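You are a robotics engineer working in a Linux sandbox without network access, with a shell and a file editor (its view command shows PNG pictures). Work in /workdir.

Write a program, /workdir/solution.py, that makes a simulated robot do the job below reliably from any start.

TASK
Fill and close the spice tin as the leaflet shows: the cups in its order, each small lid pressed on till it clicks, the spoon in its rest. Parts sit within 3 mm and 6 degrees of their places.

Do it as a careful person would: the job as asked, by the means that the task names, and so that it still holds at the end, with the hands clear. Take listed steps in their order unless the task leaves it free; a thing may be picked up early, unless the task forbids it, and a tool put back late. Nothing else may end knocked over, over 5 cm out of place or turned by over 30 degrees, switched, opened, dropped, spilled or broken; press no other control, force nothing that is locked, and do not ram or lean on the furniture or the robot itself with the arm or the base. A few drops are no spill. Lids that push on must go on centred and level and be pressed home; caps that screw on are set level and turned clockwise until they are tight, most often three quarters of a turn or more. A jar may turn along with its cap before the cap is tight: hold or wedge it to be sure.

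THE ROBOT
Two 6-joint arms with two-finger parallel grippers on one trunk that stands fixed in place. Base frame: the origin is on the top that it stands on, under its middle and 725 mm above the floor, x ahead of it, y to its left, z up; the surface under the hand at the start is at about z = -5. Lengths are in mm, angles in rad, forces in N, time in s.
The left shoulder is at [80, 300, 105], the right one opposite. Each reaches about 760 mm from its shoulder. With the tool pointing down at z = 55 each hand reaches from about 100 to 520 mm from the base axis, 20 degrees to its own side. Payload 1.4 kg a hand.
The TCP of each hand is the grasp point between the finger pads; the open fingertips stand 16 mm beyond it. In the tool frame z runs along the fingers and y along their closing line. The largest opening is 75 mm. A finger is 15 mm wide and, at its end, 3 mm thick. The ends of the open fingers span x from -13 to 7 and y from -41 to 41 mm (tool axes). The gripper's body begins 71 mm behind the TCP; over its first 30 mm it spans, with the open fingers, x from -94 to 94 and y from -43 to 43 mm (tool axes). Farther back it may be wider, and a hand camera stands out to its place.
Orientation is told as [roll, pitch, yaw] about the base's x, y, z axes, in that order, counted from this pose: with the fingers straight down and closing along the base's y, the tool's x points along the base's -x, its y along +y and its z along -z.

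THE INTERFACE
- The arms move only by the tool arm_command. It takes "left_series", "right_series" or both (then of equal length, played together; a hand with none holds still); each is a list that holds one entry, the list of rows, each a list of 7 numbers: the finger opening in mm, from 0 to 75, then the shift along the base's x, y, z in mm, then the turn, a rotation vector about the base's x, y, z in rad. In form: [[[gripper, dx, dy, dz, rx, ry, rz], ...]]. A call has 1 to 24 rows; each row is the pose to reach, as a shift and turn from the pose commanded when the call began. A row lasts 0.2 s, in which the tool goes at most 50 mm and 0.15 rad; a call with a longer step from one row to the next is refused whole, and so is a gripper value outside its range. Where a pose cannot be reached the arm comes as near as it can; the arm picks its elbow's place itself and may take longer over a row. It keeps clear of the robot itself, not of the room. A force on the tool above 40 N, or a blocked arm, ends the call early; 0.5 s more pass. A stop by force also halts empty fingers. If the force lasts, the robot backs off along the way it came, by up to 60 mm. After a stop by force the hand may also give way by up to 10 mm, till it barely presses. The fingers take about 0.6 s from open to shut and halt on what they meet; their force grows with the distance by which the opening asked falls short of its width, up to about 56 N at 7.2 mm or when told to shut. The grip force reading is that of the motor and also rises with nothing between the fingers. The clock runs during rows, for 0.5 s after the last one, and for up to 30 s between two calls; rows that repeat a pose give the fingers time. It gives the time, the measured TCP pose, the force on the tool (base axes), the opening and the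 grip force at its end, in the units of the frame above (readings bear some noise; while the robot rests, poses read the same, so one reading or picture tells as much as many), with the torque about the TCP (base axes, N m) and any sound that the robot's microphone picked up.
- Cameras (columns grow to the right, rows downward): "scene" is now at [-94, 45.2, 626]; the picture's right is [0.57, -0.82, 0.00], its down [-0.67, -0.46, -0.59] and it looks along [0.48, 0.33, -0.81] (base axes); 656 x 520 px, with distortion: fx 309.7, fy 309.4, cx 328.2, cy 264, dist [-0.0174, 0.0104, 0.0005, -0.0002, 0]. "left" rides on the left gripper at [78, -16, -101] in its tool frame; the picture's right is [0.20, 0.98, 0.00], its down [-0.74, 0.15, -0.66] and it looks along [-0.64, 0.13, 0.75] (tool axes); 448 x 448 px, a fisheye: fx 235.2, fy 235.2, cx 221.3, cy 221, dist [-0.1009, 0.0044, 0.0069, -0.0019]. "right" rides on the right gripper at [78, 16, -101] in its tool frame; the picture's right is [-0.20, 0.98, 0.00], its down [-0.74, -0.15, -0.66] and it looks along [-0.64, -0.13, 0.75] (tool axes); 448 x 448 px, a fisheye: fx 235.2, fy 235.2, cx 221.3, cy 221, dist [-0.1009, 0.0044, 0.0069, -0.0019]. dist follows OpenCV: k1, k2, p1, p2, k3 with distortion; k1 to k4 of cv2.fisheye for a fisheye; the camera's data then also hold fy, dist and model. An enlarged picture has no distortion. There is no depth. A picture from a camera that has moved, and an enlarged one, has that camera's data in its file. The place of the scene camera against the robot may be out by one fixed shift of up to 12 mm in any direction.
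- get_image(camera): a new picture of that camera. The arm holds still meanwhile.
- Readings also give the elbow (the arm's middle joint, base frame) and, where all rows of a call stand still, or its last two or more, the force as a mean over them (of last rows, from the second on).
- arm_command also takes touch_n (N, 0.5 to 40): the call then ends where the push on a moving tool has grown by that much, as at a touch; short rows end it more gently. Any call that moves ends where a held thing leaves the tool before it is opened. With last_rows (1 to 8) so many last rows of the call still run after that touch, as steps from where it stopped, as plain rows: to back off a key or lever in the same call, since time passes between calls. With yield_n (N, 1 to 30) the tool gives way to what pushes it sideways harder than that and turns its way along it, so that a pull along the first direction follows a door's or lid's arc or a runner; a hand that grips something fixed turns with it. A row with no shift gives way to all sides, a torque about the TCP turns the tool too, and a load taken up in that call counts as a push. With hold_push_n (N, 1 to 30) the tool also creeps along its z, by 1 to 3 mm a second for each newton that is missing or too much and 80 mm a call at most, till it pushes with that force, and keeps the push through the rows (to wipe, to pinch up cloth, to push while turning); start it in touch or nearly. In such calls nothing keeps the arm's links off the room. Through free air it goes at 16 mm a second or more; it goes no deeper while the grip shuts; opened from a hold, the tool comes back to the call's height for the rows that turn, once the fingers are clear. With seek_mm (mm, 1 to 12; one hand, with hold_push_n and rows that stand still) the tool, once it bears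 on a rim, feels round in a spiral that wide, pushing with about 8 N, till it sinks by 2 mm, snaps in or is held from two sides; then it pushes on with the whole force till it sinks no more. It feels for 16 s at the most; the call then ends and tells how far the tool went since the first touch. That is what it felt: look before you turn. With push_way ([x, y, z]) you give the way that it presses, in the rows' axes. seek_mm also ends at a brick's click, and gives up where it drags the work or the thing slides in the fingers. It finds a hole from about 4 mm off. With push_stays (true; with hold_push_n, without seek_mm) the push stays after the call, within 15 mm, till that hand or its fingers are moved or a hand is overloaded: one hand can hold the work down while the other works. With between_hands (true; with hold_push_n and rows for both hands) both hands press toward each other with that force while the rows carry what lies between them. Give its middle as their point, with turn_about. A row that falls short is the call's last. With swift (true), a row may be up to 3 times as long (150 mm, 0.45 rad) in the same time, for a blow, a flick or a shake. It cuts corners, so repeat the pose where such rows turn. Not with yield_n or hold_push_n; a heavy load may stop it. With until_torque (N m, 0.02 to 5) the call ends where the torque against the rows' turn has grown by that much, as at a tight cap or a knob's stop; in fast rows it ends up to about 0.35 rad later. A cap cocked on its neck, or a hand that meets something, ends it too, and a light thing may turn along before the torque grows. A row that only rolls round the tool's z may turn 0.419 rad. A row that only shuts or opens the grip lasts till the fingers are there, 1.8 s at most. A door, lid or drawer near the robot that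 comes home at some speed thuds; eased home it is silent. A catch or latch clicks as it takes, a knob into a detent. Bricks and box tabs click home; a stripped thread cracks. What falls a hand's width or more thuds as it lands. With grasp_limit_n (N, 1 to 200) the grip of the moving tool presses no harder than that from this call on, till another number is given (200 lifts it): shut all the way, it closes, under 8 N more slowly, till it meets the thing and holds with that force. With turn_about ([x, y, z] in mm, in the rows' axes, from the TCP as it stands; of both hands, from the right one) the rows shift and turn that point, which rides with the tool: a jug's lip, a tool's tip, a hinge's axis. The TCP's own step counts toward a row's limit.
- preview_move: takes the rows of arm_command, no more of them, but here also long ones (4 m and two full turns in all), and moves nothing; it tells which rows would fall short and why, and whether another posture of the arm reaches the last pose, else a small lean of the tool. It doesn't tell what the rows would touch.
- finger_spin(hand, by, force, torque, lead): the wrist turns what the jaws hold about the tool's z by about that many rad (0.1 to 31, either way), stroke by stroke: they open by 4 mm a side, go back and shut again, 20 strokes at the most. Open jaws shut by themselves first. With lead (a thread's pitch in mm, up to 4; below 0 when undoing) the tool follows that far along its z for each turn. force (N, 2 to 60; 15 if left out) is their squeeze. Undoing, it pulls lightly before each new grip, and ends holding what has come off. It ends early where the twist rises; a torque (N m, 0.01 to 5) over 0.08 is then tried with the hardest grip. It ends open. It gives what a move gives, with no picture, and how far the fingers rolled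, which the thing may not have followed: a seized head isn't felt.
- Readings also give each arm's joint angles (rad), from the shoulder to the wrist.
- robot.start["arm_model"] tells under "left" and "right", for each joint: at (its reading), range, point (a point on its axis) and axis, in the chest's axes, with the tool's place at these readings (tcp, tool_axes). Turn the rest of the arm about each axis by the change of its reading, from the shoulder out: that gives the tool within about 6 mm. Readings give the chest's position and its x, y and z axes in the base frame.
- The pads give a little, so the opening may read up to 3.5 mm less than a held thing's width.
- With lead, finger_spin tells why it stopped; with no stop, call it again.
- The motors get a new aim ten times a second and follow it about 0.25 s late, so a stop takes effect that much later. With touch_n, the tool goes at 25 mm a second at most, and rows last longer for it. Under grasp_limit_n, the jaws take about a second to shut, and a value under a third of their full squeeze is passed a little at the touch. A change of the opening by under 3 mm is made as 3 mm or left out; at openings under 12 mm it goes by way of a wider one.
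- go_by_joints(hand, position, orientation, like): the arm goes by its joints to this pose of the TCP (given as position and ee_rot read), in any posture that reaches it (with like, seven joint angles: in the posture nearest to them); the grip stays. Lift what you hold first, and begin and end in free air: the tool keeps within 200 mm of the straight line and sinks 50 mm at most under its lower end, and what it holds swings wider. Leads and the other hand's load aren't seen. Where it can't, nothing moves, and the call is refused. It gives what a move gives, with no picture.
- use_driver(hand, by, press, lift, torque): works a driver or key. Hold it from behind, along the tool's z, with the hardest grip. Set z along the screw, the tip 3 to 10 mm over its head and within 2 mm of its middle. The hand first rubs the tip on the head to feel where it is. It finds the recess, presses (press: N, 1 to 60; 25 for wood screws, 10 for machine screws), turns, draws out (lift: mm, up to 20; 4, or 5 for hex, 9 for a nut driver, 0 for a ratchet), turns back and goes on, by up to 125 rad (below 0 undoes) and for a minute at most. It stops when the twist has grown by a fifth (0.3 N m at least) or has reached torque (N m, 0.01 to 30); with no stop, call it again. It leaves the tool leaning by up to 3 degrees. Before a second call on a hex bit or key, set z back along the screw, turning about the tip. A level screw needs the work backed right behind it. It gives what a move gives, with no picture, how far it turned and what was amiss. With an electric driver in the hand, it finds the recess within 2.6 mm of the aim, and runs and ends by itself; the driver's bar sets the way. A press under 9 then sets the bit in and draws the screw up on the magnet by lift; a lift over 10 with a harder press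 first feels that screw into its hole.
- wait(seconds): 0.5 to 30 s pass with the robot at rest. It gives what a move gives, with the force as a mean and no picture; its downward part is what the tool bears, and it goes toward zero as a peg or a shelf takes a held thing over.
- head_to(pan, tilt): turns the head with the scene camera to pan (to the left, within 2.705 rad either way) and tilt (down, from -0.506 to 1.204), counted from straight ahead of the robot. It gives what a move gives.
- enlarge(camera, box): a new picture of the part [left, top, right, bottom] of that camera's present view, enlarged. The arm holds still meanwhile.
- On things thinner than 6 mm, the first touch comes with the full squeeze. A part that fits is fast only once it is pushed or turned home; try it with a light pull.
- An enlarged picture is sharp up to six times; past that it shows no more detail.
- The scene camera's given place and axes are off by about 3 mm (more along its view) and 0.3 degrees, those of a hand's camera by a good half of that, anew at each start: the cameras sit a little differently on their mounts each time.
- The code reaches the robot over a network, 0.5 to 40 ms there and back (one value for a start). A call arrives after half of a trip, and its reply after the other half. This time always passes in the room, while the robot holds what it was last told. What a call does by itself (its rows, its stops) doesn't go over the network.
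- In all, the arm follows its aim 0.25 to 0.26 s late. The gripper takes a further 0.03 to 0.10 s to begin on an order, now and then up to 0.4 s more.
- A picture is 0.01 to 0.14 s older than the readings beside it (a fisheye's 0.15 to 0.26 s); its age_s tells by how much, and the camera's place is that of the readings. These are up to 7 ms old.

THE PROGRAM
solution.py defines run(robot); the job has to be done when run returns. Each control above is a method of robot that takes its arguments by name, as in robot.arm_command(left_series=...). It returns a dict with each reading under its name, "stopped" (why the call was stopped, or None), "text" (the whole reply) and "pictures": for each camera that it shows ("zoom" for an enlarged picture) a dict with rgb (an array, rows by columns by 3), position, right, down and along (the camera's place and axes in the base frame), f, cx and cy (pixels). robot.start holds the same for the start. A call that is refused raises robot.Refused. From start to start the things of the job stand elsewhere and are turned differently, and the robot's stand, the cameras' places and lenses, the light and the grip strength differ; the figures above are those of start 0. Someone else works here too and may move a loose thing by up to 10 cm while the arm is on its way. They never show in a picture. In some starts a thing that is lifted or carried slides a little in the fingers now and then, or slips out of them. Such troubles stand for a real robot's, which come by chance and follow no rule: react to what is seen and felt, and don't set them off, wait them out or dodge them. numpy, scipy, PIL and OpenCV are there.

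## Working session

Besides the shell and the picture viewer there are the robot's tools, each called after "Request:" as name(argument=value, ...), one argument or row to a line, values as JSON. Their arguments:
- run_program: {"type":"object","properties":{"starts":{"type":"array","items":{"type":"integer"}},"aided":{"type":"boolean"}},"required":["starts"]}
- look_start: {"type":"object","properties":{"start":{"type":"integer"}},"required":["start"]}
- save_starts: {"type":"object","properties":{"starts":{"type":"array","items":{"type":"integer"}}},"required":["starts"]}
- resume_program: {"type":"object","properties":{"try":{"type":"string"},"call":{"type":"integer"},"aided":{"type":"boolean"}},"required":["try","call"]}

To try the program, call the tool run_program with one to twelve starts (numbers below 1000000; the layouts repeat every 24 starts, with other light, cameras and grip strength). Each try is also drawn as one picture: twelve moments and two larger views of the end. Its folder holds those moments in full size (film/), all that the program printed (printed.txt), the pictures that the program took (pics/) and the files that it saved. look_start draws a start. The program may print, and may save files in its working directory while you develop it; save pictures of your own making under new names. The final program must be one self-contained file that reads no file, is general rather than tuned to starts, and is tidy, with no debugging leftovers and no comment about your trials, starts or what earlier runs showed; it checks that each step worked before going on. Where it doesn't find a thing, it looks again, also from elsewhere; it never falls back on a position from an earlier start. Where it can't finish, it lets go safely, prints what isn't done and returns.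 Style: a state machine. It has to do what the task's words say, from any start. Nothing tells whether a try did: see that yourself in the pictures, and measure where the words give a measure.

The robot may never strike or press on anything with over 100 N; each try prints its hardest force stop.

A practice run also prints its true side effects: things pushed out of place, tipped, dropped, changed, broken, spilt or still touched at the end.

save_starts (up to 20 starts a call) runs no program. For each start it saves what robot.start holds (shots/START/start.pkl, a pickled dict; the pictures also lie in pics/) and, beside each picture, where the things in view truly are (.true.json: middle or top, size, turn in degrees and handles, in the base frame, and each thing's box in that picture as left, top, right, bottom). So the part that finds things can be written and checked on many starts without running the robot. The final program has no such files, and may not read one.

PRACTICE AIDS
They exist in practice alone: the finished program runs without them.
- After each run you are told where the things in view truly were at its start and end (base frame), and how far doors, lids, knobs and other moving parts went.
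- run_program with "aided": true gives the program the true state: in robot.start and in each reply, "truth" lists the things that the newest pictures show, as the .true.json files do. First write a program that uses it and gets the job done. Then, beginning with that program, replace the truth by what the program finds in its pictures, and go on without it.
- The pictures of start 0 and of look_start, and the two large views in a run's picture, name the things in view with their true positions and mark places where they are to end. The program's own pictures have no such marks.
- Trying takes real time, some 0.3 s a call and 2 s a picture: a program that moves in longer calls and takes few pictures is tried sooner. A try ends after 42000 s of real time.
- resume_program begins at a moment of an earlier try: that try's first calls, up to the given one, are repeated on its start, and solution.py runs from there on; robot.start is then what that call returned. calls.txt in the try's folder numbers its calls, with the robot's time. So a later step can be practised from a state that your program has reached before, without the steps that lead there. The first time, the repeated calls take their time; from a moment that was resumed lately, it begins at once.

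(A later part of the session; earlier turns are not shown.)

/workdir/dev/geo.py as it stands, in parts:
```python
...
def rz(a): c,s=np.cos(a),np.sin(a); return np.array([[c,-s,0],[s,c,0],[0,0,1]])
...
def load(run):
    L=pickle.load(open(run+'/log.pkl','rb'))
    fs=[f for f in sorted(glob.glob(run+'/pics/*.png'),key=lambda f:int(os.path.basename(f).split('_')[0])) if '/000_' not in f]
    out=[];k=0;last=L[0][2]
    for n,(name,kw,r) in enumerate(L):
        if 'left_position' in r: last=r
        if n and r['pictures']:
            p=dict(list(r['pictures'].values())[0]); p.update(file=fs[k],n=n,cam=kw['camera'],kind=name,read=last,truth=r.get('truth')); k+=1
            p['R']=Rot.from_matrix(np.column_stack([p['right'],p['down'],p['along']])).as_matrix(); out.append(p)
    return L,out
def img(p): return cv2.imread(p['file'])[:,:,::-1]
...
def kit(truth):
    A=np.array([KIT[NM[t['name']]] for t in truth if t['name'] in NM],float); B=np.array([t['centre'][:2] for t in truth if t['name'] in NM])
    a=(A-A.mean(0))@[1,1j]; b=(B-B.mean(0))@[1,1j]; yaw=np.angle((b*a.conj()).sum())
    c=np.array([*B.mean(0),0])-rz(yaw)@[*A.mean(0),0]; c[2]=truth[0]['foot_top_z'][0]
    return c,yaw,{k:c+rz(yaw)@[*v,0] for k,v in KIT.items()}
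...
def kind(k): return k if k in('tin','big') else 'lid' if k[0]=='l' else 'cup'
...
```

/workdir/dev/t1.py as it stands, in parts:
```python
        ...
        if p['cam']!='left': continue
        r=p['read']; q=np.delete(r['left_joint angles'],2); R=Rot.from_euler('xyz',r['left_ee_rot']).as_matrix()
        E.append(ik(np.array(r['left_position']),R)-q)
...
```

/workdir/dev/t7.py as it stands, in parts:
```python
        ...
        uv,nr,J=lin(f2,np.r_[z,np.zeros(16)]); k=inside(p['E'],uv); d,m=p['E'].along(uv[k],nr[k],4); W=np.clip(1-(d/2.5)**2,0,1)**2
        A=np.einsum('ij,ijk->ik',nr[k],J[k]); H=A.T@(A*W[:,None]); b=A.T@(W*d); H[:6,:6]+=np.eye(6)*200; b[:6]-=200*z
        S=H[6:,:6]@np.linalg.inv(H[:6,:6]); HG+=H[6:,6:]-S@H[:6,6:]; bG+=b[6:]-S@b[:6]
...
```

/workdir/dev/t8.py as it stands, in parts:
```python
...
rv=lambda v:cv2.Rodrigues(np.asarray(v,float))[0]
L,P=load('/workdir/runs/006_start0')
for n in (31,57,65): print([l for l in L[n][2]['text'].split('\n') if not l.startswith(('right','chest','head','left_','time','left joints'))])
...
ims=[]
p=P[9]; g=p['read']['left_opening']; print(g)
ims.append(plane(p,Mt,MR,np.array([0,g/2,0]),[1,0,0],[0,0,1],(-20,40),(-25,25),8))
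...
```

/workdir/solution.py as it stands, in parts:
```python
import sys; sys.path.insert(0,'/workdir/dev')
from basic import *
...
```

View /workdir/pics/a.png

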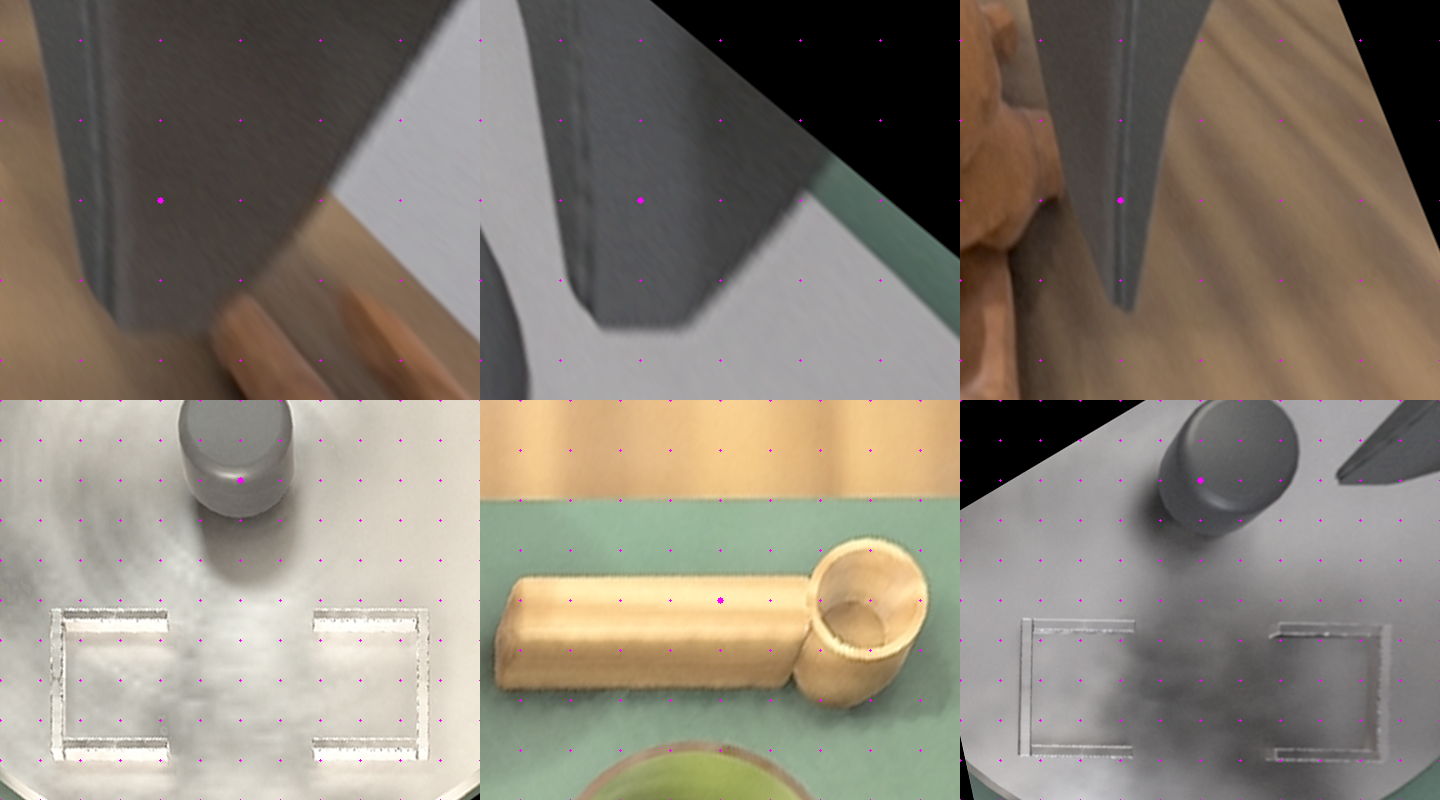

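```bash
mkdir -p /workdir/src; cd /workdir; df -h . | tail -1
cat > src/a_geometry.py <<'E'
"""Fills and closes the spice tin as its leaflet shows.

The head camera finds the parts. One Kalman filter then keeps their poses, the errors of the arm
and the seats of both cameras, and is corrected by fitting the parts' edges to every picture.
A state machine takes each part, aligns it by sight, sets or presses it home and checks it.

Lengths are in mm and angles in rad. The work frame is the base frame with z = 0 on the mat.
The hand frame has its origin at the TCP, x away from the camera and z towards the wrist.
"""
from dataclasses import dataclass, field
from enum import Enum, auto
from itertools import product

import cv2
import numpy as np
from scipy.optimize import least_squares, linear_sum_assignment
from scipy.spatial import ConvexHull

# ---------------------------------------------------------------- rigid motions

UP = np.array([0.0, 0.0, 1.0])
DEG = np.pi / 180


def shift(x=0.0, y=0.0, z=0.0):
    pose = np.eye(4)
    pose[:3, 3] = x, y, z
    return pose


def turn(x=0.0, y=0.0, z=0.0):
    """The turn by this rotation vector."""
    pose = np.eye(4)
    pose[:3, :3] = cv2.Rodrigues(np.array([x, y, z], float))[0]
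    return pose


def motion(six):
    return shift(*six[:3]) @ turn(*six[3:])


def inverse(pose):
    back = np.eye(4)
    back[:3, :3] = pose[:3, :3].T
    back[:3, 3] = -pose[:3, 3] @ pose[:3, :3]
    return back


def carry(pose, points):
    return np.asarray(points, float) @ pose[:3, :3].T + pose[:3, 3]


def difference(target, source):
    """The shift and the rotation vector, in the outer axes, that lead from source to target."""
    spin = cv2.Rodrigues(target[:3, :3] @ source[:3, :3].T)[0].ravel()
    return np.r_[target[:3, 3] - source[:3, 3], spin]


def displaced(pose, six):
    """The pose shifted, and turned about its own origin, in the outer axes."""
    moved = turn(*six[3:]) @ pose
    moved[:3, 3] = pose[:3, 3] + six[:3]
    return moved


def heading(pose):
    return np.arctan2(-pose[0, 1], pose[1, 1])


def slant(pose):
    return np.arccos(np.clip(pose[2, 2], -1, 1))


def wrapped(angle, period=2 * np.pi):
    return (angle + period / 2) % period - period / 2


def unit(vectors):
    return vectors / (np.linalg.norm(vectors, axis=-1, keepdims=True) + 1e-12)


def circle(radius, z, count):
    angles = np.arange(count) * 2 * np.pi / count
    return np.c_[radius * np.cos(angles), radius * np.sin(angles), np.full(count, float(z))]


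# ---------------------------------------------------------------- the left arm and its hand

SHOULDER = np.array([60.0, 300.0, 105.0])
SHOULDER_OFFSET, UPPER_ARM, WRIST_DROP = 20.0, 264.0, 74.04
FOREARM, FOREARM_BEND = np.hypot(245, 60), np.arctan2(60, 245)
WRIST = np.array([44.0, 0.0, 166.3])
JOINT_RANGE = np.array([[-2.583, 3.019], [-1.536, 2.059], [0.6, 3.054],
                        [-1.536, 1.536], [0.035, 3.107], [-2.059, 2.059]])
CAMERA_SEAT = motion([-78.42, -15.28, 100.8, 1.6353, 2.0068, 0.751])
WIDE_OPEN = 75.0
TIP = -16.0


def links(q):
    """The frames of the shoulder, the elbow, the wrist's pitch joint and the hand."""
    shoulder = shift(*SHOULDER) @ turn(z=-q[0]) @ shift(x=SHOULDER_OFFSET) @ turn(y=q[1])
    elbow = shoulder @ shift(z=UPPER_ARM) @ turn(y=q[2] - FOREARM_BEND)
    pitch = elbow @ shift(z=FOREARM) @ turn(y=q[3] + FOREARM_BEND - np.pi)
    hand = pitch @ shift(z=-WRIST_DROP) @ turn(x=q[4] - np.pi / 2) @ turn(z=q[5]) @ shift(*-WRIST)
    return shoulder, elbow, pitch, hand


def joints_for(hand):
    """The joint angles for a pose of the hand; a pose too far away gives a straight elbow."""
    wrist = carry(hand, WRIST) - SHOULDER
    bearing = np.arctan2(wrist[1], wrist[0])
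    axes = turn(z=-bearing) @ hand
    pitch = np.arctan2(axes[0, 2], axes[2, 2])
    out = np.hypot(*wrist[:2]) - SHOULDER_OFFSET + WRIST_DROP * np.sin(pitch)
    high = wrist[2] + WRIST_DROP * np.cos(pitch)
    cosine = (out ** 2 + high ** 2 - UPPER_ARM ** 2 - FOREARM ** 2) / (2 * UPPER_ARM * FOREARM)
    bend = np.arccos(np.clip(cosine, -1, 1))
    rise = np.arctan2(out, high) - np.arctan2(np.sin(bend), UPPER_ARM / FOREARM + np.cos(bend))
    elbow = bend + FOREARM_BEND
    return np.array([-bearing, rise, elbow, pitch + np.pi - rise - elbow,
                     np.arccos(np.clip(axes[1, 2], -1, 1)), np.arctan2(axes[1, 0], axes[1, 1])])


def finger_points(opening, side, heights, across=2):
    """Points on the inner and the outer face of a finger at these heights of the hand frame."""
    points = []
    for z in heights:
        thickness = np.interp(z, [TIP, 0, 12, 25, 50, 70], [2.7, 4.3, 6.3, 11.5, 27, 27])
        for x in np.linspace(-5.2 - 0.08 * (z - TIP), 6.4 + 0.83 * (z - TIP), across):
            points += [(x, side * opening / 2, z), (x, side * (opening / 2 + thickness), z)]
    return np.array(points)


def corners(xs, ys, zs):
    return np.array(list(product(xs, ys, zs)), float)


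HAND_BODY = corners((-8, 43, 94), (-45, 0, 45), (71, 101))
HAND_CAMERA = carry(CAMERA_SEAT, corners((-14, 14), (-14, 14), (-26, 2)))


# ---------------------------------------------------------------- the parts

@dataclass
class Edge:
    """A curve on a part. A rounded one shows only where it is the part's outline."""
    points: np.ndarray
    steps: np.ndarray
    outward: np.ndarray
    rounding: np.ndarray
    weight: np.ndarray


def edge(points, steps, outward, rounding, weight):
    ones = np.ones(len(points))
    return Edge(points, steps * ones[:, None], unit(outward * ones[:, None]),
                rounding * ones, weight * ones)


def ring(radius, z, weight=1.0, rounding=0.0, at=(0, 0, 0), facing=1):
    points = circle(radius, 0, max(20, int(np.pi * radius)))
    steps = (np.roll(points, -1, 0) - np.roll(points, 1, 0)) / 2
    return edge(points + at + z * UP, steps, unit(points) + facing * UP, rounding, weight)


def line(start, end, weight=1.0, rounding=0.0, outward=UP):
    span = np.subtract(end, start)
    count = max(3, int(np.linalg.norm(span) / 1.5))
    points = start + np.outer(np.arange(count) + 0.5, span / count)
    return edge(points, span / count, np.array(outward, float), rounding, weight)


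def joined(edges):
    return Edge(*(np.concatenate(column) for column in zip(*(vars(e).values() for e in edges))))


@dataclass(eq=False)
class Shape:
    """A kind of part, with its origin under the middle of its key circle."""
    radius: float
    height: float
    key: tuple             # radius and height of the circle by which it is found
    edges: Edge
    tubes: list            # its solid: x, inner radius, outer radius, bottom, top
    period: float = 0.0    # the turn after which it looks the same; 0 if it is round


CUP_HEIGHT, FILL_HEIGHT, TIN_HEIGHT, TIN_FLOOR, TIN_INSIDE = 34.0, 24.0, 64.0, 2.0, 92.0
SMALL_PLUG, BIG_PLUG, BIG_LID_TOP = 5.0, 8.0, 12.0
STUD_CIRCLE, CUP_CIRCLE = 35.0, 60.5
REST_X, REST_TOP, SPOON_MIDDLE = -52.0, 17.0, -29.0


def stud_edges():
    return [ring(4.2, TIN_FLOOR + 1, 1.0, at=at)
            for at in carry(turn(z=30 * DEG), circle(STUD_CIRCLE, 0, 6))]


def rest_edges():
    edges = []
    for end, (wide, long) in product((-1, 1), ((14.5, 43.5), (17.5, 46.5))):
        path = [(REST_X + x, end * y, REST_TOP)
                for x, y in ((-wide, 18), (-wide, long), (wide, long), (wide, 18))]
        edges += [line(a, b, 0.7) for a, b in zip(path, path[1:])]
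    return edges


def handle_edges():
    edges = []
    for rise in (-1, 1):
        z = 5 + 2 * rise
        edges += [line((-67, 3 * side, z), (-14, 3 * side, z), 1.0, 3.0, (0, side, rise))
                  for side in (-1, 1)]
        edges.append(line((-67, -3, z), (-67, 3, z), 2.0, 3.0, (-1, 0, rise)))
    return edges


def finger_edges():
    edges = []
    for side in (-1, 1):
        edges.append(line((7.4, side * 37.5, -14.5), (20.5, side * 37.5, 0)))
        edges.append(line((-6, side * 39.9, -11), (-7.5, side * 43.6, 11)))
    return edges


TIN = Shape(94, TIN_HEIGHT, (93, TIN_HEIGHT),
            joined([ring(94, 63.4), ring(92, 63.4), *stud_edges()]),
            [(0, TIN_INSIDE, 94, 0, 63.4)], 60 * DEG)
CUP = Shape(29, CUP_HEIGHT, (28, CUP_HEIGHT),
            joined([ring(29, CUP_HEIGHT), ring(26.8, CUP_HEIGHT), ring(29, 30, 0.7),
                    ring(26.8, FILL_HEIGHT, 0.3), ring(29, 4.5, 0.5)]),
            [(0, 26.8, 29, FILL_HEIGHT, CUP_HEIGHT), (0, 0, 29, 0, FILL_HEIGHT)])
SMALL_LID = Shape(28.6, 21, (28.6, 8),
                  joined([ring(28.6, 8), ring(21.9, 8), ring(5, 19, 1.0, 2.0),
                          ring(5, 10, 0.5, 2.0, facing=-1)]),
                  [(0, 0, 28.6, SMALL_PLUG, 8), (0, 0, 6.4, 8, 20)])
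BIG_LID = Shape(95, 33, (94.5, 10.5),
                joined([ring(95, 9.5), ring(93.4, BIG_LID_TOP, 0.7), ring(9, 29, 1.5, 4.0),
                        *rest_edges()]),
                [(0, 0, 94, BIG_PLUG, 11), (0, 0, 12, BIG_LID_TOP, 31)], 2 * np.pi)
SPOON = Shape(12, 11, (11, 11),
              joined([ring(12, 11), ring(10, 11, 0.5), *handle_edges()]),
              [(0, 0, 9, 0, 10)] + [(x, 0, 4.5, 1, 8.5) for x in range(-64, -10, 8)], 2 * np.pi)
OPEN_FINGERS = Shape(0, 0, (0, 0), joined(finger_edges()), [])


E
cat > src/b_sight.py <<'E'
# ---------------------------------------------------------------- pictures

class Picture:
    """An enlarged, undistorted picture and its edges."""
    BINS = 12

    def __init__(self, data, camera):
        self.camera = camera
        self.rgb = np.ascontiguousarray(data["rgb"])
        self.f = data["f"]
        self.centre = np.array([data["cx"], data["cy"]]) - 0.5
        self.size = np.array(self.rgb.shape[1::-1])
        lab = cv2.cvtColor(self.rgb.astype(np.float32) / 255, cv2.COLOR_RGB2Lab)
        self.lab = cv2.GaussianBlur(lab, (0, 0), 0.7)
        self.gx, self.gy = cv2.Scharr(self.lab, -1, 1, 0) / 32, cv2.Scharr(self.lab, -1, 0, 1) / 32
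        along = (self.gx ** 2 - self.gy ** 2).sum(2)
        skew = 2 * (self.gx * self.gy).sum(2)
        angle, strength = np.arctan2(skew, along) / 2, 100 * np.sqrt(np.hypot(along, skew))
        edges = cv2.Canny((strength * np.cos(angle)).astype(np.int16),
                          (strength * np.sin(angle)).astype(np.int16), 130, 260, L2gradient=True)
        rows, columns = np.nonzero(edges)
        self.distances = np.empty((self.BINS, *edges.shape), np.float32)
        for index in range(self.BINS):
            alike = np.abs(np.sin(angle[rows, columns] - index * np.pi / self.BINS)) < 0.3
            blank = np.ones(edges.shape, np.uint8)
            blank[rows[alike], columns[alike]] = 0
            self.distances[index] = cv2.distanceTransform(blank, cv2.DIST_L2, 3)

    def pixels(self, points):
        """The pixels of points that are given in the camera's frame."""
        return self.centre + self.f * points[..., :2] / np.maximum(points[..., 2:], 1e-3)

    def holds(self, pixels):
        return ((pixels > 3) & (pixels < self.size - 4)).all(-1)

    def miss(self, pixels, normals, cap):
        """How far each pixel is from an edge with that normal, as a share of cap."""
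        bins = np.rint(np.arctan2(normals[..., 1], normals[..., 0]) / np.pi * self.BINS)
        columns = np.rint(pixels[..., 0].clip(0, self.size[0] - 1)).astype(np.int32)
        rows = np.rint(pixels[..., 1].clip(0, self.size[1] - 1)).astype(np.int32)
        return np.minimum(self.distances[bins.astype(np.int32) % self.BINS, rows, columns] / cap, 1)

    def nearest_edge(self, pixels, normals, reach):
        """The offset along each normal to the nearest edge across it, and that edge's strength."""
        offsets = np.arange(-np.ceil(reach) - 1, np.ceil(reach) + 1.1, 0.5)
        spots = (pixels[:, None] + offsets[:, None] * normals[:, None]).astype(np.float32)
        gx, gy = (cv2.remap(g, spots, None, cv2.INTER_CUBIC) for g in (self.gx, self.gy))
        nx, ny = normals[:, None, :1], normals[:, None, 1:]
        across = np.linalg.norm(gx * nx + gy * ny, axis=2)
        along = np.linalg.norm(gy * nx - gx * ny, axis=2)[:, 2:-2]
        before, here, after = across[:, :-4], across[:, 2:-2], across[:, 4:]
        peak = (here >= across[:, 1:-3]) & (here > across[:, 3:-1]) & (here > 1.2)
        peak &= (here > np.maximum(before, after)) & (along < here / 2)
        nudge = (before - after) / np.minimum(before - 2 * here + after, -1e-6) / 2
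        found = np.where(peak, offsets[2:-2] + nudge.clip(-0.5, 0.5), 99.0)
        nearest = np.arange(len(pixels)), np.abs(found).argmin(1)
        return found[nearest], here[nearest]


def behind_tube(points, eye, tube, slack=0.25):
    """Tells for each point whether the upright tube stands between it and the eye."""
    x, inner, outer, bottom, top = tube
    start, way = points[:, :2] - (x, 0), eye - points
    rise = np.where(np.abs(way[:, 2]) < 1e-6, 1e-6, way[:, 2])
    ends = (np.array([[bottom + slack], [top - slack]]) - points[:, 2]) / rise
    first, last = ends.min(0).clip(0, 1), ends.max(0).clip(0, 1)
    closest = (-(start * way[:, :2]).sum(1) / ((way[:, :2] ** 2).sum(1) + 1e-9)).clip(first, last)
    radii = [np.hypot(*(start + t[:, None] * way[:, :2]).T) for t in (closest, first, last)]
    return (last > first) & (radii[0] < outer - slack) & (np.maximum(*radii[1:]) > inner + slack)


def behind_hull(points, eye, planes, slack=0.8):
    """Tells for each point whether the convex body stands between it and the eye."""
    outside = points @ planes[:, :3].T + planes[:, 3] - slack
    rate = (eye - points) @ planes[:, :3].T + 1e-12
    crossing = -outside / rate
    enter = np.where(rate < 0, crossing, 0).max(1).clip(0, None)
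    return enter < np.where(rate > 0, crossing, 1).min(1)


def arm_hulls(joints, hand, opening):
    """Convex bodies that cover the fingers, the hand and the arm, each as a list of planes."""
    bodies = [carry(hand, finger_points(opening, side, heights))
              for side in (-1, 1) for heights in ((TIP, 12), (12, 50, 70))]
    bracket = np.vstack([HAND_CAMERA, corners((20, 30), (-14, 14), (120, 145))])
    bodies += [carry(hand, HAND_BODY), carry(hand, corners((10, 78), (-34, 34), (100, 200)))]
    shoulder, elbow, pitch, _ = links(joints)
    bodies += [carry(shoulder, corners((-45, 45), (-45, 45), (-60, UPPER_ARM + 45))),
               carry(elbow, corners((-85, 40), (-50, 50), (-45, FOREARM + 40))),
               carry(pitch, corners((-40, 75), (-40, 40), (-110, 40))), carry(hand, bracket)]
    return [ConvexHull(body).equations for body in bodies]


# ---------------------------------------------------------------- the model of the scene

@dataclass(eq=False)
class Frame:
    """A pose that the filter keeps, relative to its parent."""
    name: str
    slot: slice
    shape: Shape = None
    parent: "Frame" = None
    local: np.ndarray = field(default_factory=lambda: np.eye(4))
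    known: bool = False    # it has been found, and not been missed since
    unsure: bool = False   # it may have moved by more than the width of a rim
    colour: np.ndarray = None

    def rides_on(self, other):
        return self is other or (self.parent is not None and self.parent.rides_on(other))


@dataclass
class Trace:
    """The points of a part's edges that a picture should show, in the part's frame."""
    points: np.ndarray
    steps: np.ndarray
    weight: np.ndarray
    in_view: float


@dataclass
class Fit:
    """A correction of the filter, and the share of each part's edges that it explains."""
    change: np.ndarray
    covariance: np.ndarray
    match: dict


def spread(flat, high, tilt, spin):
    return np.array([flat, flat, high, tilt * DEG, tilt * DEG, spin * DEG])


class Scene:
    """An error-state Kalman filter over the arm's errors and a tree of frames."""
    ARM_SPREAD = np.r_[[0.02] * 3, [0.045] * 3, 10, 10, 8, 0.015, 0.03, 0.01, 0.012, 0.01, 0.01]
    PLAY = spread(0.8, 0.45, 0.25, 0.25)
    ASTRAY = spread(4, 3, 5, 4)
    GOOD_MATCH = 0.55

    def __init__(self):
        self.arm_errors = np.zeros(len(self.ARM_SPREAD))
        self.covariance = np.diag(self.ARM_SPREAD ** 2)
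        self.frames, self.parts = [], []
        self.joints, self.opening = None, WIDE_OPEN
        self.random = np.random.default_rng(0)
        self.hand = self.add("hand", self.PLAY)
        self.hand_camera = self.add("left", spread(1.7, 2, 0.2, 0.2), self.hand, CAMERA_SEAT)
        self.head_camera = self.add("scene", spread(6, 7, 0.35, 0.35))
        self.fingers = self.add("fingers", spread(0.05, 0.05, 0.05, 0.05), self.hand)
        self.fingers.shape = OPEN_FINGERS

    def add(self, name, sigma, parent=None, local=np.eye(4)):
        start = len(self.covariance)
        frame = Frame(name, slice(start, start + 6), parent=parent, local=local)
        self.covariance = np.pad(self.covariance, (0, 6))
        self.covariance[frame.slot, frame.slot] = np.diag(sigma ** 2)
        self.frames.append(frame)
        return frame

    def add_part(self, name, shape):
        part = self.add(name, self.ASTRAY)
        part.shape = shape
        self.parts.append(part)
        return part

    def known_parts(self):
        return [part for part in self.parts if part.known]

    # The arm's errors: joint offsets, sag, and the pose of its foot.

    @staticmethod
    def joint_errors(errors, q):
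        upper, fore = np.sin(q[1]), np.sin(q[1] + q[2] - FOREARM_BEND) - 1
        return errors[:6] + [0, errors[12] * upper + errors[13] * fore, errors[14] * fore, 0, 0, 0]

    @staticmethod
    def foot(errors):
        return shift(*SHOULDER) @ motion(errors[6:12]) @ shift(*-SHOULDER)

    def true_hand(self, joints, change=0.0):
        errors = self.arm_errors + change
        return self.foot(errors) @ links(joints + self.joint_errors(errors, joints))[-1]

    def read_joints(self, hand):
        """What the joints read when the hand truly has this pose."""
        true = joints_for(inverse(self.foot(self.arm_errors)) @ hand)
        return true - self.joint_errors(self.arm_errors, true - self.arm_errors[:6])

    # Poses and their uncertainty.

    def pose(self, frame, change=None):
        if frame is None:
            return np.eye(4)
        local = frame.local if change is None else frame.local @ motion(change[frame.slot])
        if frame is self.hand:
            errors = 0.0 if change is None else change[:len(self.arm_errors)]
            return self.true_hand(self.joints, errors) @ local
        return self.pose(frame.parent, change) @ local

    def twists(self, frame):
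        """How the frame moves, as a twist in the work frame, with each number of the state."""
        if frame is None:
            return np.zeros((6, len(self.covariance)))
        twists, pose = self.twists(frame.parent), self.pose(frame)
        axes = pose[:3, :3]
        twists[:, frame.slot] = np.block([[axes, np.cross(pose[:3, 3], axes.T).T],
                                          [0 * axes, axes]])
        if frame is self.hand:
            back = inverse(self.true_hand(self.joints))
            for index, step in enumerate(np.eye(len(self.arm_errors)) * 1e-6):
                rate = (self.true_hand(self.joints, step) @ back - np.eye(4)) * 1e6
                twists[:, index] = *rate[:3, 3], rate[2, 1], rate[0, 2], rate[1, 0]
        return twists

    def fade(self, frame, keep, sigma):
        """Keeps that share of what is known about the frame and adds new uncertainty."""
        self.covariance[frame.slot] *= keep
        self.covariance[:, frame.slot] *= keep
        self.covariance[frame.slot, frame.slot] += np.diag(sigma ** 2)

    def loosen(self, part, sigma):
        self.fade(part, 1.0, sigma)
        part.unsure |= bool(sigma[0] > 1)

    def put(self, part, pose, sigma, parent=None):
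        part.parent, part.local = parent, inverse(self.pose(parent)) @ pose
        self.fade(part, 0.0, sigma)
        part.unsure = True

    def hand_moved(self, joints, opening):
        """Takes new readings; the farther the arm went, the less is known of its play."""
        travel = 1.0 if self.joints is None else np.abs(joints - self.joints).max()
        keep = 0.85 * np.exp(-travel / 0.4)
        self.hand.local = motion(keep * difference(self.hand.local, np.eye(4)))
        self.fade(self.hand, keep, self.PLAY * np.sqrt(1 - keep ** 2))
        self.joints, self.opening = joints, opening

    def accept(self, fit):
        self.arm_errors = self.arm_errors + fit.change[:len(self.arm_errors)]
        for frame in self.frames:
            frame.local = frame.local @ motion(fit.change[frame.slot])
        self.covariance = (fit.covariance + fit.covariance.T) / 2
        for part in fit.match:
            part.known, part.unsure = True, False

    # Fitting edges.

    def hidden(self, points, eye, parts, change=None, by_arm=True):
        hidden = np.zeros(len(points), bool)
        middle = points.mean(0)
        way, size = unit(middle - eye), np.linalg.norm(points - middle, axis=1).max()
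        for part in parts:
            pose = self.pose(part, change)
            if np.linalg.norm(np.cross(pose[:3, 3] - eye, way)) < size + part.shape.radius + 64:
                back = inverse(pose)
                for tube in part.shape.tubes:
                    hidden |= behind_tube(carry(back, points), carry(back, eye), tube)
        for planes in self.hulls if by_arm else ():
            if (planes[:, :3] @ eye + planes[:, 3]).max() > 8:
                hidden |= behind_hull(points, eye, planes)
        return hidden

    def trace(self, picture, part, change=None):
        edges, pose = part.shape.edges, self.pose(part, change)
        camera = self.pose(picture.camera, change)
        eye = camera[:3, 3]
        side = unit(np.cross(edges.steps, carry(inverse(pose), eye) - edges.points))
        facing = (side * edges.outward).sum(1)
        points = edges.points + (edges.rounding * np.sign(facing))[:, None] * side
        shows = (edges.rounding == 0) | (np.abs(facing) > 0.7)
        shows &= ~self.hidden(carry(pose, points), eye, [part], change, by_arm=False)
        whole = edges.weight[shows].sum()
        to_camera = inverse(camera) @ pose
        pixels = picture.pixels(carry(to_camera, points))
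        shows &= picture.holds(pixels)
        if shows.any() and part is not self.fingers:
            others = [other for other in self.known_parts() if other is not part]
            shows[shows] = ~self.hidden(carry(pose, points[shows]), eye, others, change)
        length = np.linalg.norm(picture.pixels(carry(to_camera, points + edges.steps)) - pixels,
                                axis=1)
        weight = edges.weight * np.minimum(length / 6, 1)
        return Trace(points[shows], edges.steps[shows], weight[shows],
                     edges.weight[shows].sum() / max(whole, 1))

    def projection(self, picture, part, trace, change):
        """The trace's pixels and normals, and how the pixels move with a twist of the part."""
        pose, camera = self.pose(part, change), self.pose(picture.camera, change)
        to_camera = inverse(camera) @ pose
        seen = carry(to_camera, trace.points)
        pixels = picture.pixels(seen)
        ahead = unit(picture.pixels(carry(to_camera, trace.points + 0.05 * trace.steps)) - pixels)
        slope = (pixels - picture.centre)[:, :, None] * camera[:3, 2]
        pull = (picture.f * camera[:3, :2].T - slope) / np.maximum(seen[:, 2], 1)[:, None, None]
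        flow = np.concatenate([pull, np.cross(carry(pose, trace.points)[:, None], pull)], axis=2)
        return pixels, ahead[:, ::-1] * (1, -1), flow

    def rough_change(self, picture, traces, twists):
        """Searches the six ways in which the picture is least certain for the best overlay."""
        views = [(*self.projection(picture, part, trace, None), trace.weight, twists[part])
                 for part, trace in traces.items()]
        pixels, normals, weight = (np.concatenate([view[i] for view in views]) for i in (0, 1, 3))
        flow = np.concatenate([view[2] @ view[4] for view in views])
        count = min(len(weight), 220)
        some = np.searchsorted(np.cumsum(weight), (np.arange(count) + 0.5) / count * weight.sum())
        pixels, normals, root = pixels[some], normals[some], np.linalg.cholesky(self.covariance)
        across = np.einsum("ij,ijk->ik", normals, flow[some]) @ root
        _, sizes, ways = np.linalg.svd(across, full_matrices=False)
        basis = root @ ways[:6].T
        moves = (flow[some] @ basis).reshape(-1, 6).T.astype(np.float32)
        doubt = np.linalg.norm(sizes) / np.sqrt(count)
        crowd = int(np.clip(100 * doubt, 300, 1500))
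        tries = np.vstack([np.zeros(6), 1.2 * self.random.normal(size=(2 * crowd, 6))])
        for cap in np.geomspace(np.clip(doubt, 3, 12), 2, 11):
            moved = pixels + (tries.astype(np.float32) @ moves).reshape(len(tries), -1, 2)
            cost = picture.miss(moved, normals, cap).mean(1) + 0.002 * (tries ** 2).sum(1)
            best = tries[np.argsort(cost)[:max(25, crowd // 25)]]
            jitter = self.random.normal(size=(crowd, len(best))) @ (best - best.mean(0))
            tries = np.vstack([best, best[self.random.integers(len(best), size=crowd)]
                               + 0.65 * jitter / np.sqrt(len(best))])
        return basis @ best[0]

    def fit(self, picture, parts, start=None):
        """Fits the parts' edges to the picture, leaving the filter as it is."""
        def traces_at(change):
            traces = {part: self.trace(picture, part, change) for part in parts}
            return {part: trace for part, trace in traces.items() if len(trace.points) > 8}

        camera = self.twists(picture.camera)
        twists = {part: self.twists(part) - camera for part in parts}
        prior = np.linalg.inv(self.covariance)
        match, change = dict.fromkeys(parts, 0.0), start
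        if change is None:
            traces = traces_at(None)
            change = self.rough_change(picture, traces, twists) if traces else np.zeros(len(prior))
        traces = traces_at(change)
        for reach in (5, 4, 3, 2.4, 2, 2):
            information, pull = prior.copy(), -prior @ change
            for part, trace in traces.items():
                pixels, normals, flow = self.projection(picture, part, trace, change)
                offset, strength = picture.nearest_edge(pixels, normals, reach)
                weight = trace.weight * np.clip(1 - (offset / reach) ** 2, 0, 1) ** 2
                weight *= 0.5 * np.minimum(strength / 4, 1)
                rows = np.einsum("ij,ijk->ik", normals, flow)
                information += twists[part].T @ (rows.T @ (rows * weight[:, None])) @ twists[part]
                pull += twists[part].T @ (rows.T @ (weight * offset))
                scale = np.linalg.norm(rows[:, :3], axis=1)
                near = np.abs(offset) < np.clip(0.3 * scale, 1.2, 2)
                match[part] = np.average(near, weights=trace.weight)
            change = change + np.linalg.solve(information, pull)
        return Fit(change, np.linalg.inv(information), match)

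    def picture(self, data, camera):
        """Takes in a new picture, with the pose that the robot gives for its camera."""
        given = shift(*data["position"])
        left, _, right = np.linalg.svd(np.c_[data["right"], data["down"], data["along"]])
        given[:3, :3] = left @ right
        if camera is self.hand_camera:
            self.joints = joints_for(given @ inverse(CAMERA_SEAT))
        elif not camera.known:
            camera.local, camera.known = given, True
        self.hulls = arm_hulls(self.joints, self.pose(self.hand), self.opening)
        return Picture(data, camera)

    def observe(self, picture):
        """Corrects the filter by a picture; gives the parts it shows and those it should show."""
        traces = {part: self.trace(picture, part) for part in self.known_parts()}
        expected = [part for part, trace in traces.items()
                    if trace.in_view > 0.15 and trace.weight.sum() > 12]
        steady = [part for part in expected if not part.unsure and part.parent is not self.hand]
        seen = {}
        if steady:
            fit = self.fit(picture, steady)
            good = [part for part in steady if fit.match[part] > self.GOOD_MATCH + 0.1]
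            if good:
                fit = fit if good == steady else self.fit(picture, good, fit.change)
                self.accept(fit)
                seen.update(fit.match)
        for part in sorted(expected, key=lambda part: -traces[part].weight.sum()):
            if part not in seen and (traces[part].in_view > 0.4 or traces[part].weight.sum() > 80):
                seen.update(self.fit_alone(picture, part))
        return seen, [part for part in expected if traces[part].in_view > 0.5]

    def fit_alone(self, picture, part):
        """Fits one part where it is expected or, if that fails, somewhere around there."""
        fit = self.fit(picture, [part])
        if fit.match[part] < self.GOOD_MATCH + 0.15:
            before = self.covariance.copy()
            self.fade(part, 1.0, self.ASTRAY)
            wider = self.fit(picture, [part])
            self.covariance = before
            if wider.match[part] > fit.match[part] + 0.12:
                fit = wider
        if fit.match[part] < self.GOOD_MATCH:
            return {}
        self.accept(fit)
        return fit.match

    # Finding parts anywhere in a picture.

    def circles(self, picture, shape, floor, count):
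        """Places on the level floor where the picture shows the shape's key circle, best first."""
        camera = self.pose(picture.camera)
        radius, height = shape.key
        grid = np.dstack(np.meshgrid(*(np.arange(0, size, 2.0) for size in picture.size)))
        rays = np.dstack([(grid - picture.centre) / picture.f, np.ones(grid.shape[:2])])
        depth = (floor + height - camera[2, 3]) / np.minimum(rays @ camera[2, :3], -0.15)
        centres = (rays * depth[..., None]).astype(np.float32)
        rim = (circle(radius, 0, 24) @ camera[:3, :3]).astype(np.float32)
        cap = np.clip(0.07 * picture.f * radius / np.abs(depth), 2.5, 8)
        cost = np.ones(depth.shape, np.float32)
        for rows in np.array_split(np.arange(len(cost)), 12):
            pixels = picture.pixels(centres[rows, :, None] + rim)
            normals = (np.roll(pixels, 1, 2) - np.roll(pixels, -1, 2))[..., ::-1] * (1, -1)
            miss = picture.miss(pixels, normals, cap[rows, :, None])
            cost[rows] = np.where(picture.holds(pixels), miss, 0.8).mean(2)
        least = (cost == cv2.erode(cost, np.ones((7, 7)))) & (cost < 0.62) & (depth > 0)
        best = np.argsort(cost[least])[:count]
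        return carry(camera, centres[least][best]) - height * UP

    def best_spin(self, picture, part, within=np.pi):
        """The turn about its own axis at which the part's edges lie best on the picture's."""
        edges = part.shape.edges
        to_camera = inverse(self.pose(picture.camera)) @ self.pose(part)
        half = min(within, part.shape.period / 2)
        spins, costs = np.arange(-half, half, 1.5 * DEG), []
        for spin in spins:
            pose = to_camera @ turn(z=spin)
            side = unit(np.cross(edges.steps, inverse(pose)[:3, 3] - edges.points))
            facing = (side * edges.outward).sum(1)
            points = edges.points + (edges.rounding * np.sign(facing))[:, None] * side
            pixels = picture.pixels(carry(pose, points))
            ahead = picture.pixels(carry(pose, points + edges.steps)) - pixels
            miss = picture.miss(pixels, ahead[:, ::-1] * (1, -1), 3.0)
            shows = (edges.rounding == 0) | (np.abs(facing) > 0.7)
            costs.append(np.where(picture.holds(pixels), miss, 0.9)[shows].mean())
        return spins[np.argmin(costs)]

    def fill_colour(self, picture, pose):
        """The Lab colour of the spice in a cup that has this pose."""
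        camera = self.pose(picture.camera)
        points = np.vstack([circle(radius, FILL_HEIGHT, 2 * radius) for radius in (4, 9, 14, 19)])
        open_to_view = ~behind_tube(points, carry(inverse(pose), camera[:3, 3]), CUP.tubes[0], -2)
        pixels = picture.pixels(carry(inverse(camera) @ pose, points))
        pixels = pixels[open_to_view & picture.holds(pixels)].astype(int)
        return np.median(picture.lab[pixels[:, 1], pixels[:, 0]], axis=0) if len(pixels) else None


E
cat > dev/t9.py <<'E'
import sys,time; sys.path.insert(0,'/workdir/dev')
import geo
exec(open('/workdir/src/a_geometry.py').read()+open('/workdir/src/b_sight.py').read())
np.set_printoptions(precision=2,suppress=True,linewidth=200)
import pickle
SH={'tin':TIN,'big':BIG_LID,'cup':CUP,'lid':SMALL_LID}
rec=[]
for runs in (['005_start8'],['005_start1'],['005_start0','006_start0']):
    S=Scene(); L,P=geo.load('/workdir/runs/'+runs[0]); c,yaw,K=geo.kit(L[0][2]['truth'])
    for k,v in K.items():
        t=S.add_part(k,SH[geo.kind(k)]); S.put(t,shift(v[0],v[1])@turn(z=yaw),spread(.1,.03,.02,.1)); t.known=True; t.unsure=False
    v=c+geo.rz(yaw)@[39,405,0]; t=S.add_part('spoon',SPOON); S.put(t,shift(v[0],v[1])@turn(z=yaw),spread(.5,.03,.02,.1)); t.known=True; t.unsure=False
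    P=P[-7:]+P[:-8][::-1]
    if len(runs)>1: P+=[p for p in geo.load('/workdir/runs/'+runs[1])[1][:13] if p['cam']=='left']
    for p in P:
        t0=time.time(); p['rgb']=geo.img(p); r=p['read']
        S.hand_moved(np.delete(r['left_joint angles'],2),r['left_opening'])
        pic=S.picture(p,S.hand_camera if p['cam']=='left' else S.head_camera)
        seen,exp=S.observe(pic)
        if len(runs)>1 and p['n']%4<2: print(p['n'],round(time.time()-t0,2),difference(S.hand.local,np.eye(4))*[1,1,1,57,57,57],' '.join(f'{k.name}:{v:.2f}' for k,v in seen.items()),[e.name for e in exp if e not in seen])
        del p['rgb']; rec.append((p,S.pose(pic.camera),{k.name:S.pose(k) for k in seen},S.hand_camera.local))
    print(runs,S.arm_errors*np.r_[[57]*6,1,1,1,[57]*6],difference(S.hand_camera.local,CAMERA_SEAT)*[1,1,1,57,57,57])
pickle.dump(rec,open('rec.pkl','wb'))
E
cd dev; export OMP_NUM_THREADS=1 OPENBLAS_NUM_THREADS=1; time python3 t9.py
```

```text
/dev/vda        252G  1.5G   80G   2% /
['005_start8'] [-0.37  0.23  0.77 -2.41 -1.4  -1.82 -7.09  1.37 -1.14  0.01 -1.23  0.08  0.41 -0.13 -0.1 ] [ 1.87 -2.88 -0.72  0.15 -0.19 -0.09]
['005_start1'] [ 0.16  0.94  0.09 -2.07 -0.14 -0.97 -7.75 -0.34 -4.17 -0.03 -1.09  0.25  0.21 -0.18 -0.15] [-1.67  0.39 -1.94  0.01  0.01  0.  ]
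60 0.17 [0. 0. 0. 0. 0. 0.] tin:0.72 black:0.96 brown:0.96 pink:0.80 l1:0.98 []
61 0.14 [0. 0. 0. 0. 0. 0.] tin:0.71 black:0.98 brown:0.97 pink:0.88 green:0.89 spoon:0.79 []
64 0.13 [0. 0. 0. 0. 0. 0.] big:0.86 l1:0.97 l2:1.00 l3:1.00 l4:0.99 l5:0.99 l6:1.00 []
65 0.11 [0. 0. 0. 0. 0. 0.] big:0.85 l3:1.00 l5:1.00 []
53 0.12 [-0.27 -1.75  0.13 -0.1   0.07 -0.09] yellow:0.94 white:0.76 red:0.72 pink:0.95 green:0.76 spoon:0.82 []
49 0.13 [ 0.1  -0.56  0.06 -0.02  0.16 -0.11] black:0.95 yellow:0.90 white:0.70 red:0.70 brown:0.90 pink:0.74 green:0.74 []
45 0.14 [ 0.04 -0.07 -0.13  0.01 -0.07 -0.01] tin:0.69 big:0.79 l0:1.00 l1:0.96 l2:1.00 l3:0.99 l4:1.00 l5:1.00 []
41 0.12 [ 0.22 -0.07 -0.12 -0.16  0.09 -0.08] l2:1.00 l4:0.99 l5:0.91 l6:0.90 []
37 0.12 [-0.11  0.11  0.21 -0.13 -0.12 -0.03] big:0.70 l0:1.00 l1:0.86 l2:1.00 l3:0.97 l4:1.00 l5:0.99 []
33 0.1 [-0.37 -0.64  0.25  0.22 -0.09  0.19] tin:0.67 brown:0.73 l0:0.98 l1:0.98 []
29 0.1 [-0.69 -0.9   0.33  0.24 -0.26  0.18] tin:0.76 brown:0.69 l0:0.98 l1:0.98 []
25 0.1 [-0.54 -0.42  0.31  0.23 -0.32  0.25] tin:0.70 brown:0.75 l0:0.99 l1:0.98 []
21 0.1 [-0.67 -1.21  0.25  0.2  -0.15  0.05] tin:0.79 brown:0.78 l0:0.98 l1:0.98 []
17 0.1 [-0.45 -1.14  0.29  0.23 -0.18  0.02] tin:0.75 brown:0.73 l0:0.98 l1:0.98 []
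13 0.1 [-0.29  0.2   0.49  0.22 -0.2   0.28] tin:0.76 brown:0.78 l0:0.97 l1:0.98 []
9 0.1 [-0.66  0.31 -0.32  0.02 -0.03 -0.15] tin:0.69 black:0.80 brown:0.75 l1:1.00 []
5 0.1 [-0.19 -0.95  0.52  0.19 -0.12 -0.04] tin:0.72 brown:0.80 l0:0.98 l1:0.98 []
4 0.04 [-0.44 -0.08  0.15  0.01 -0.05  0.03]  []
5 0.11 [ 2.45 -0.27  0.29 -0.57  0.34  0.08] tin:1.00 black:0.91 brown:0.95 []
16 0.04 [-0.05 -0.01  0.25 -0.04  0.01  0.16]  []
['005_start0', '006_start0'] [-0.52 -0.04  0.84  2.72 -1.94  3.52 14.18  3.16 -6.03  0.28 -0.87  0.12  0.78  0.27  0.27] [-0.19  0.01  0.59 -0.17 -0.01  0.05]
real	0m15.374s
user	0m15.188s
sys	0m0.216s
```

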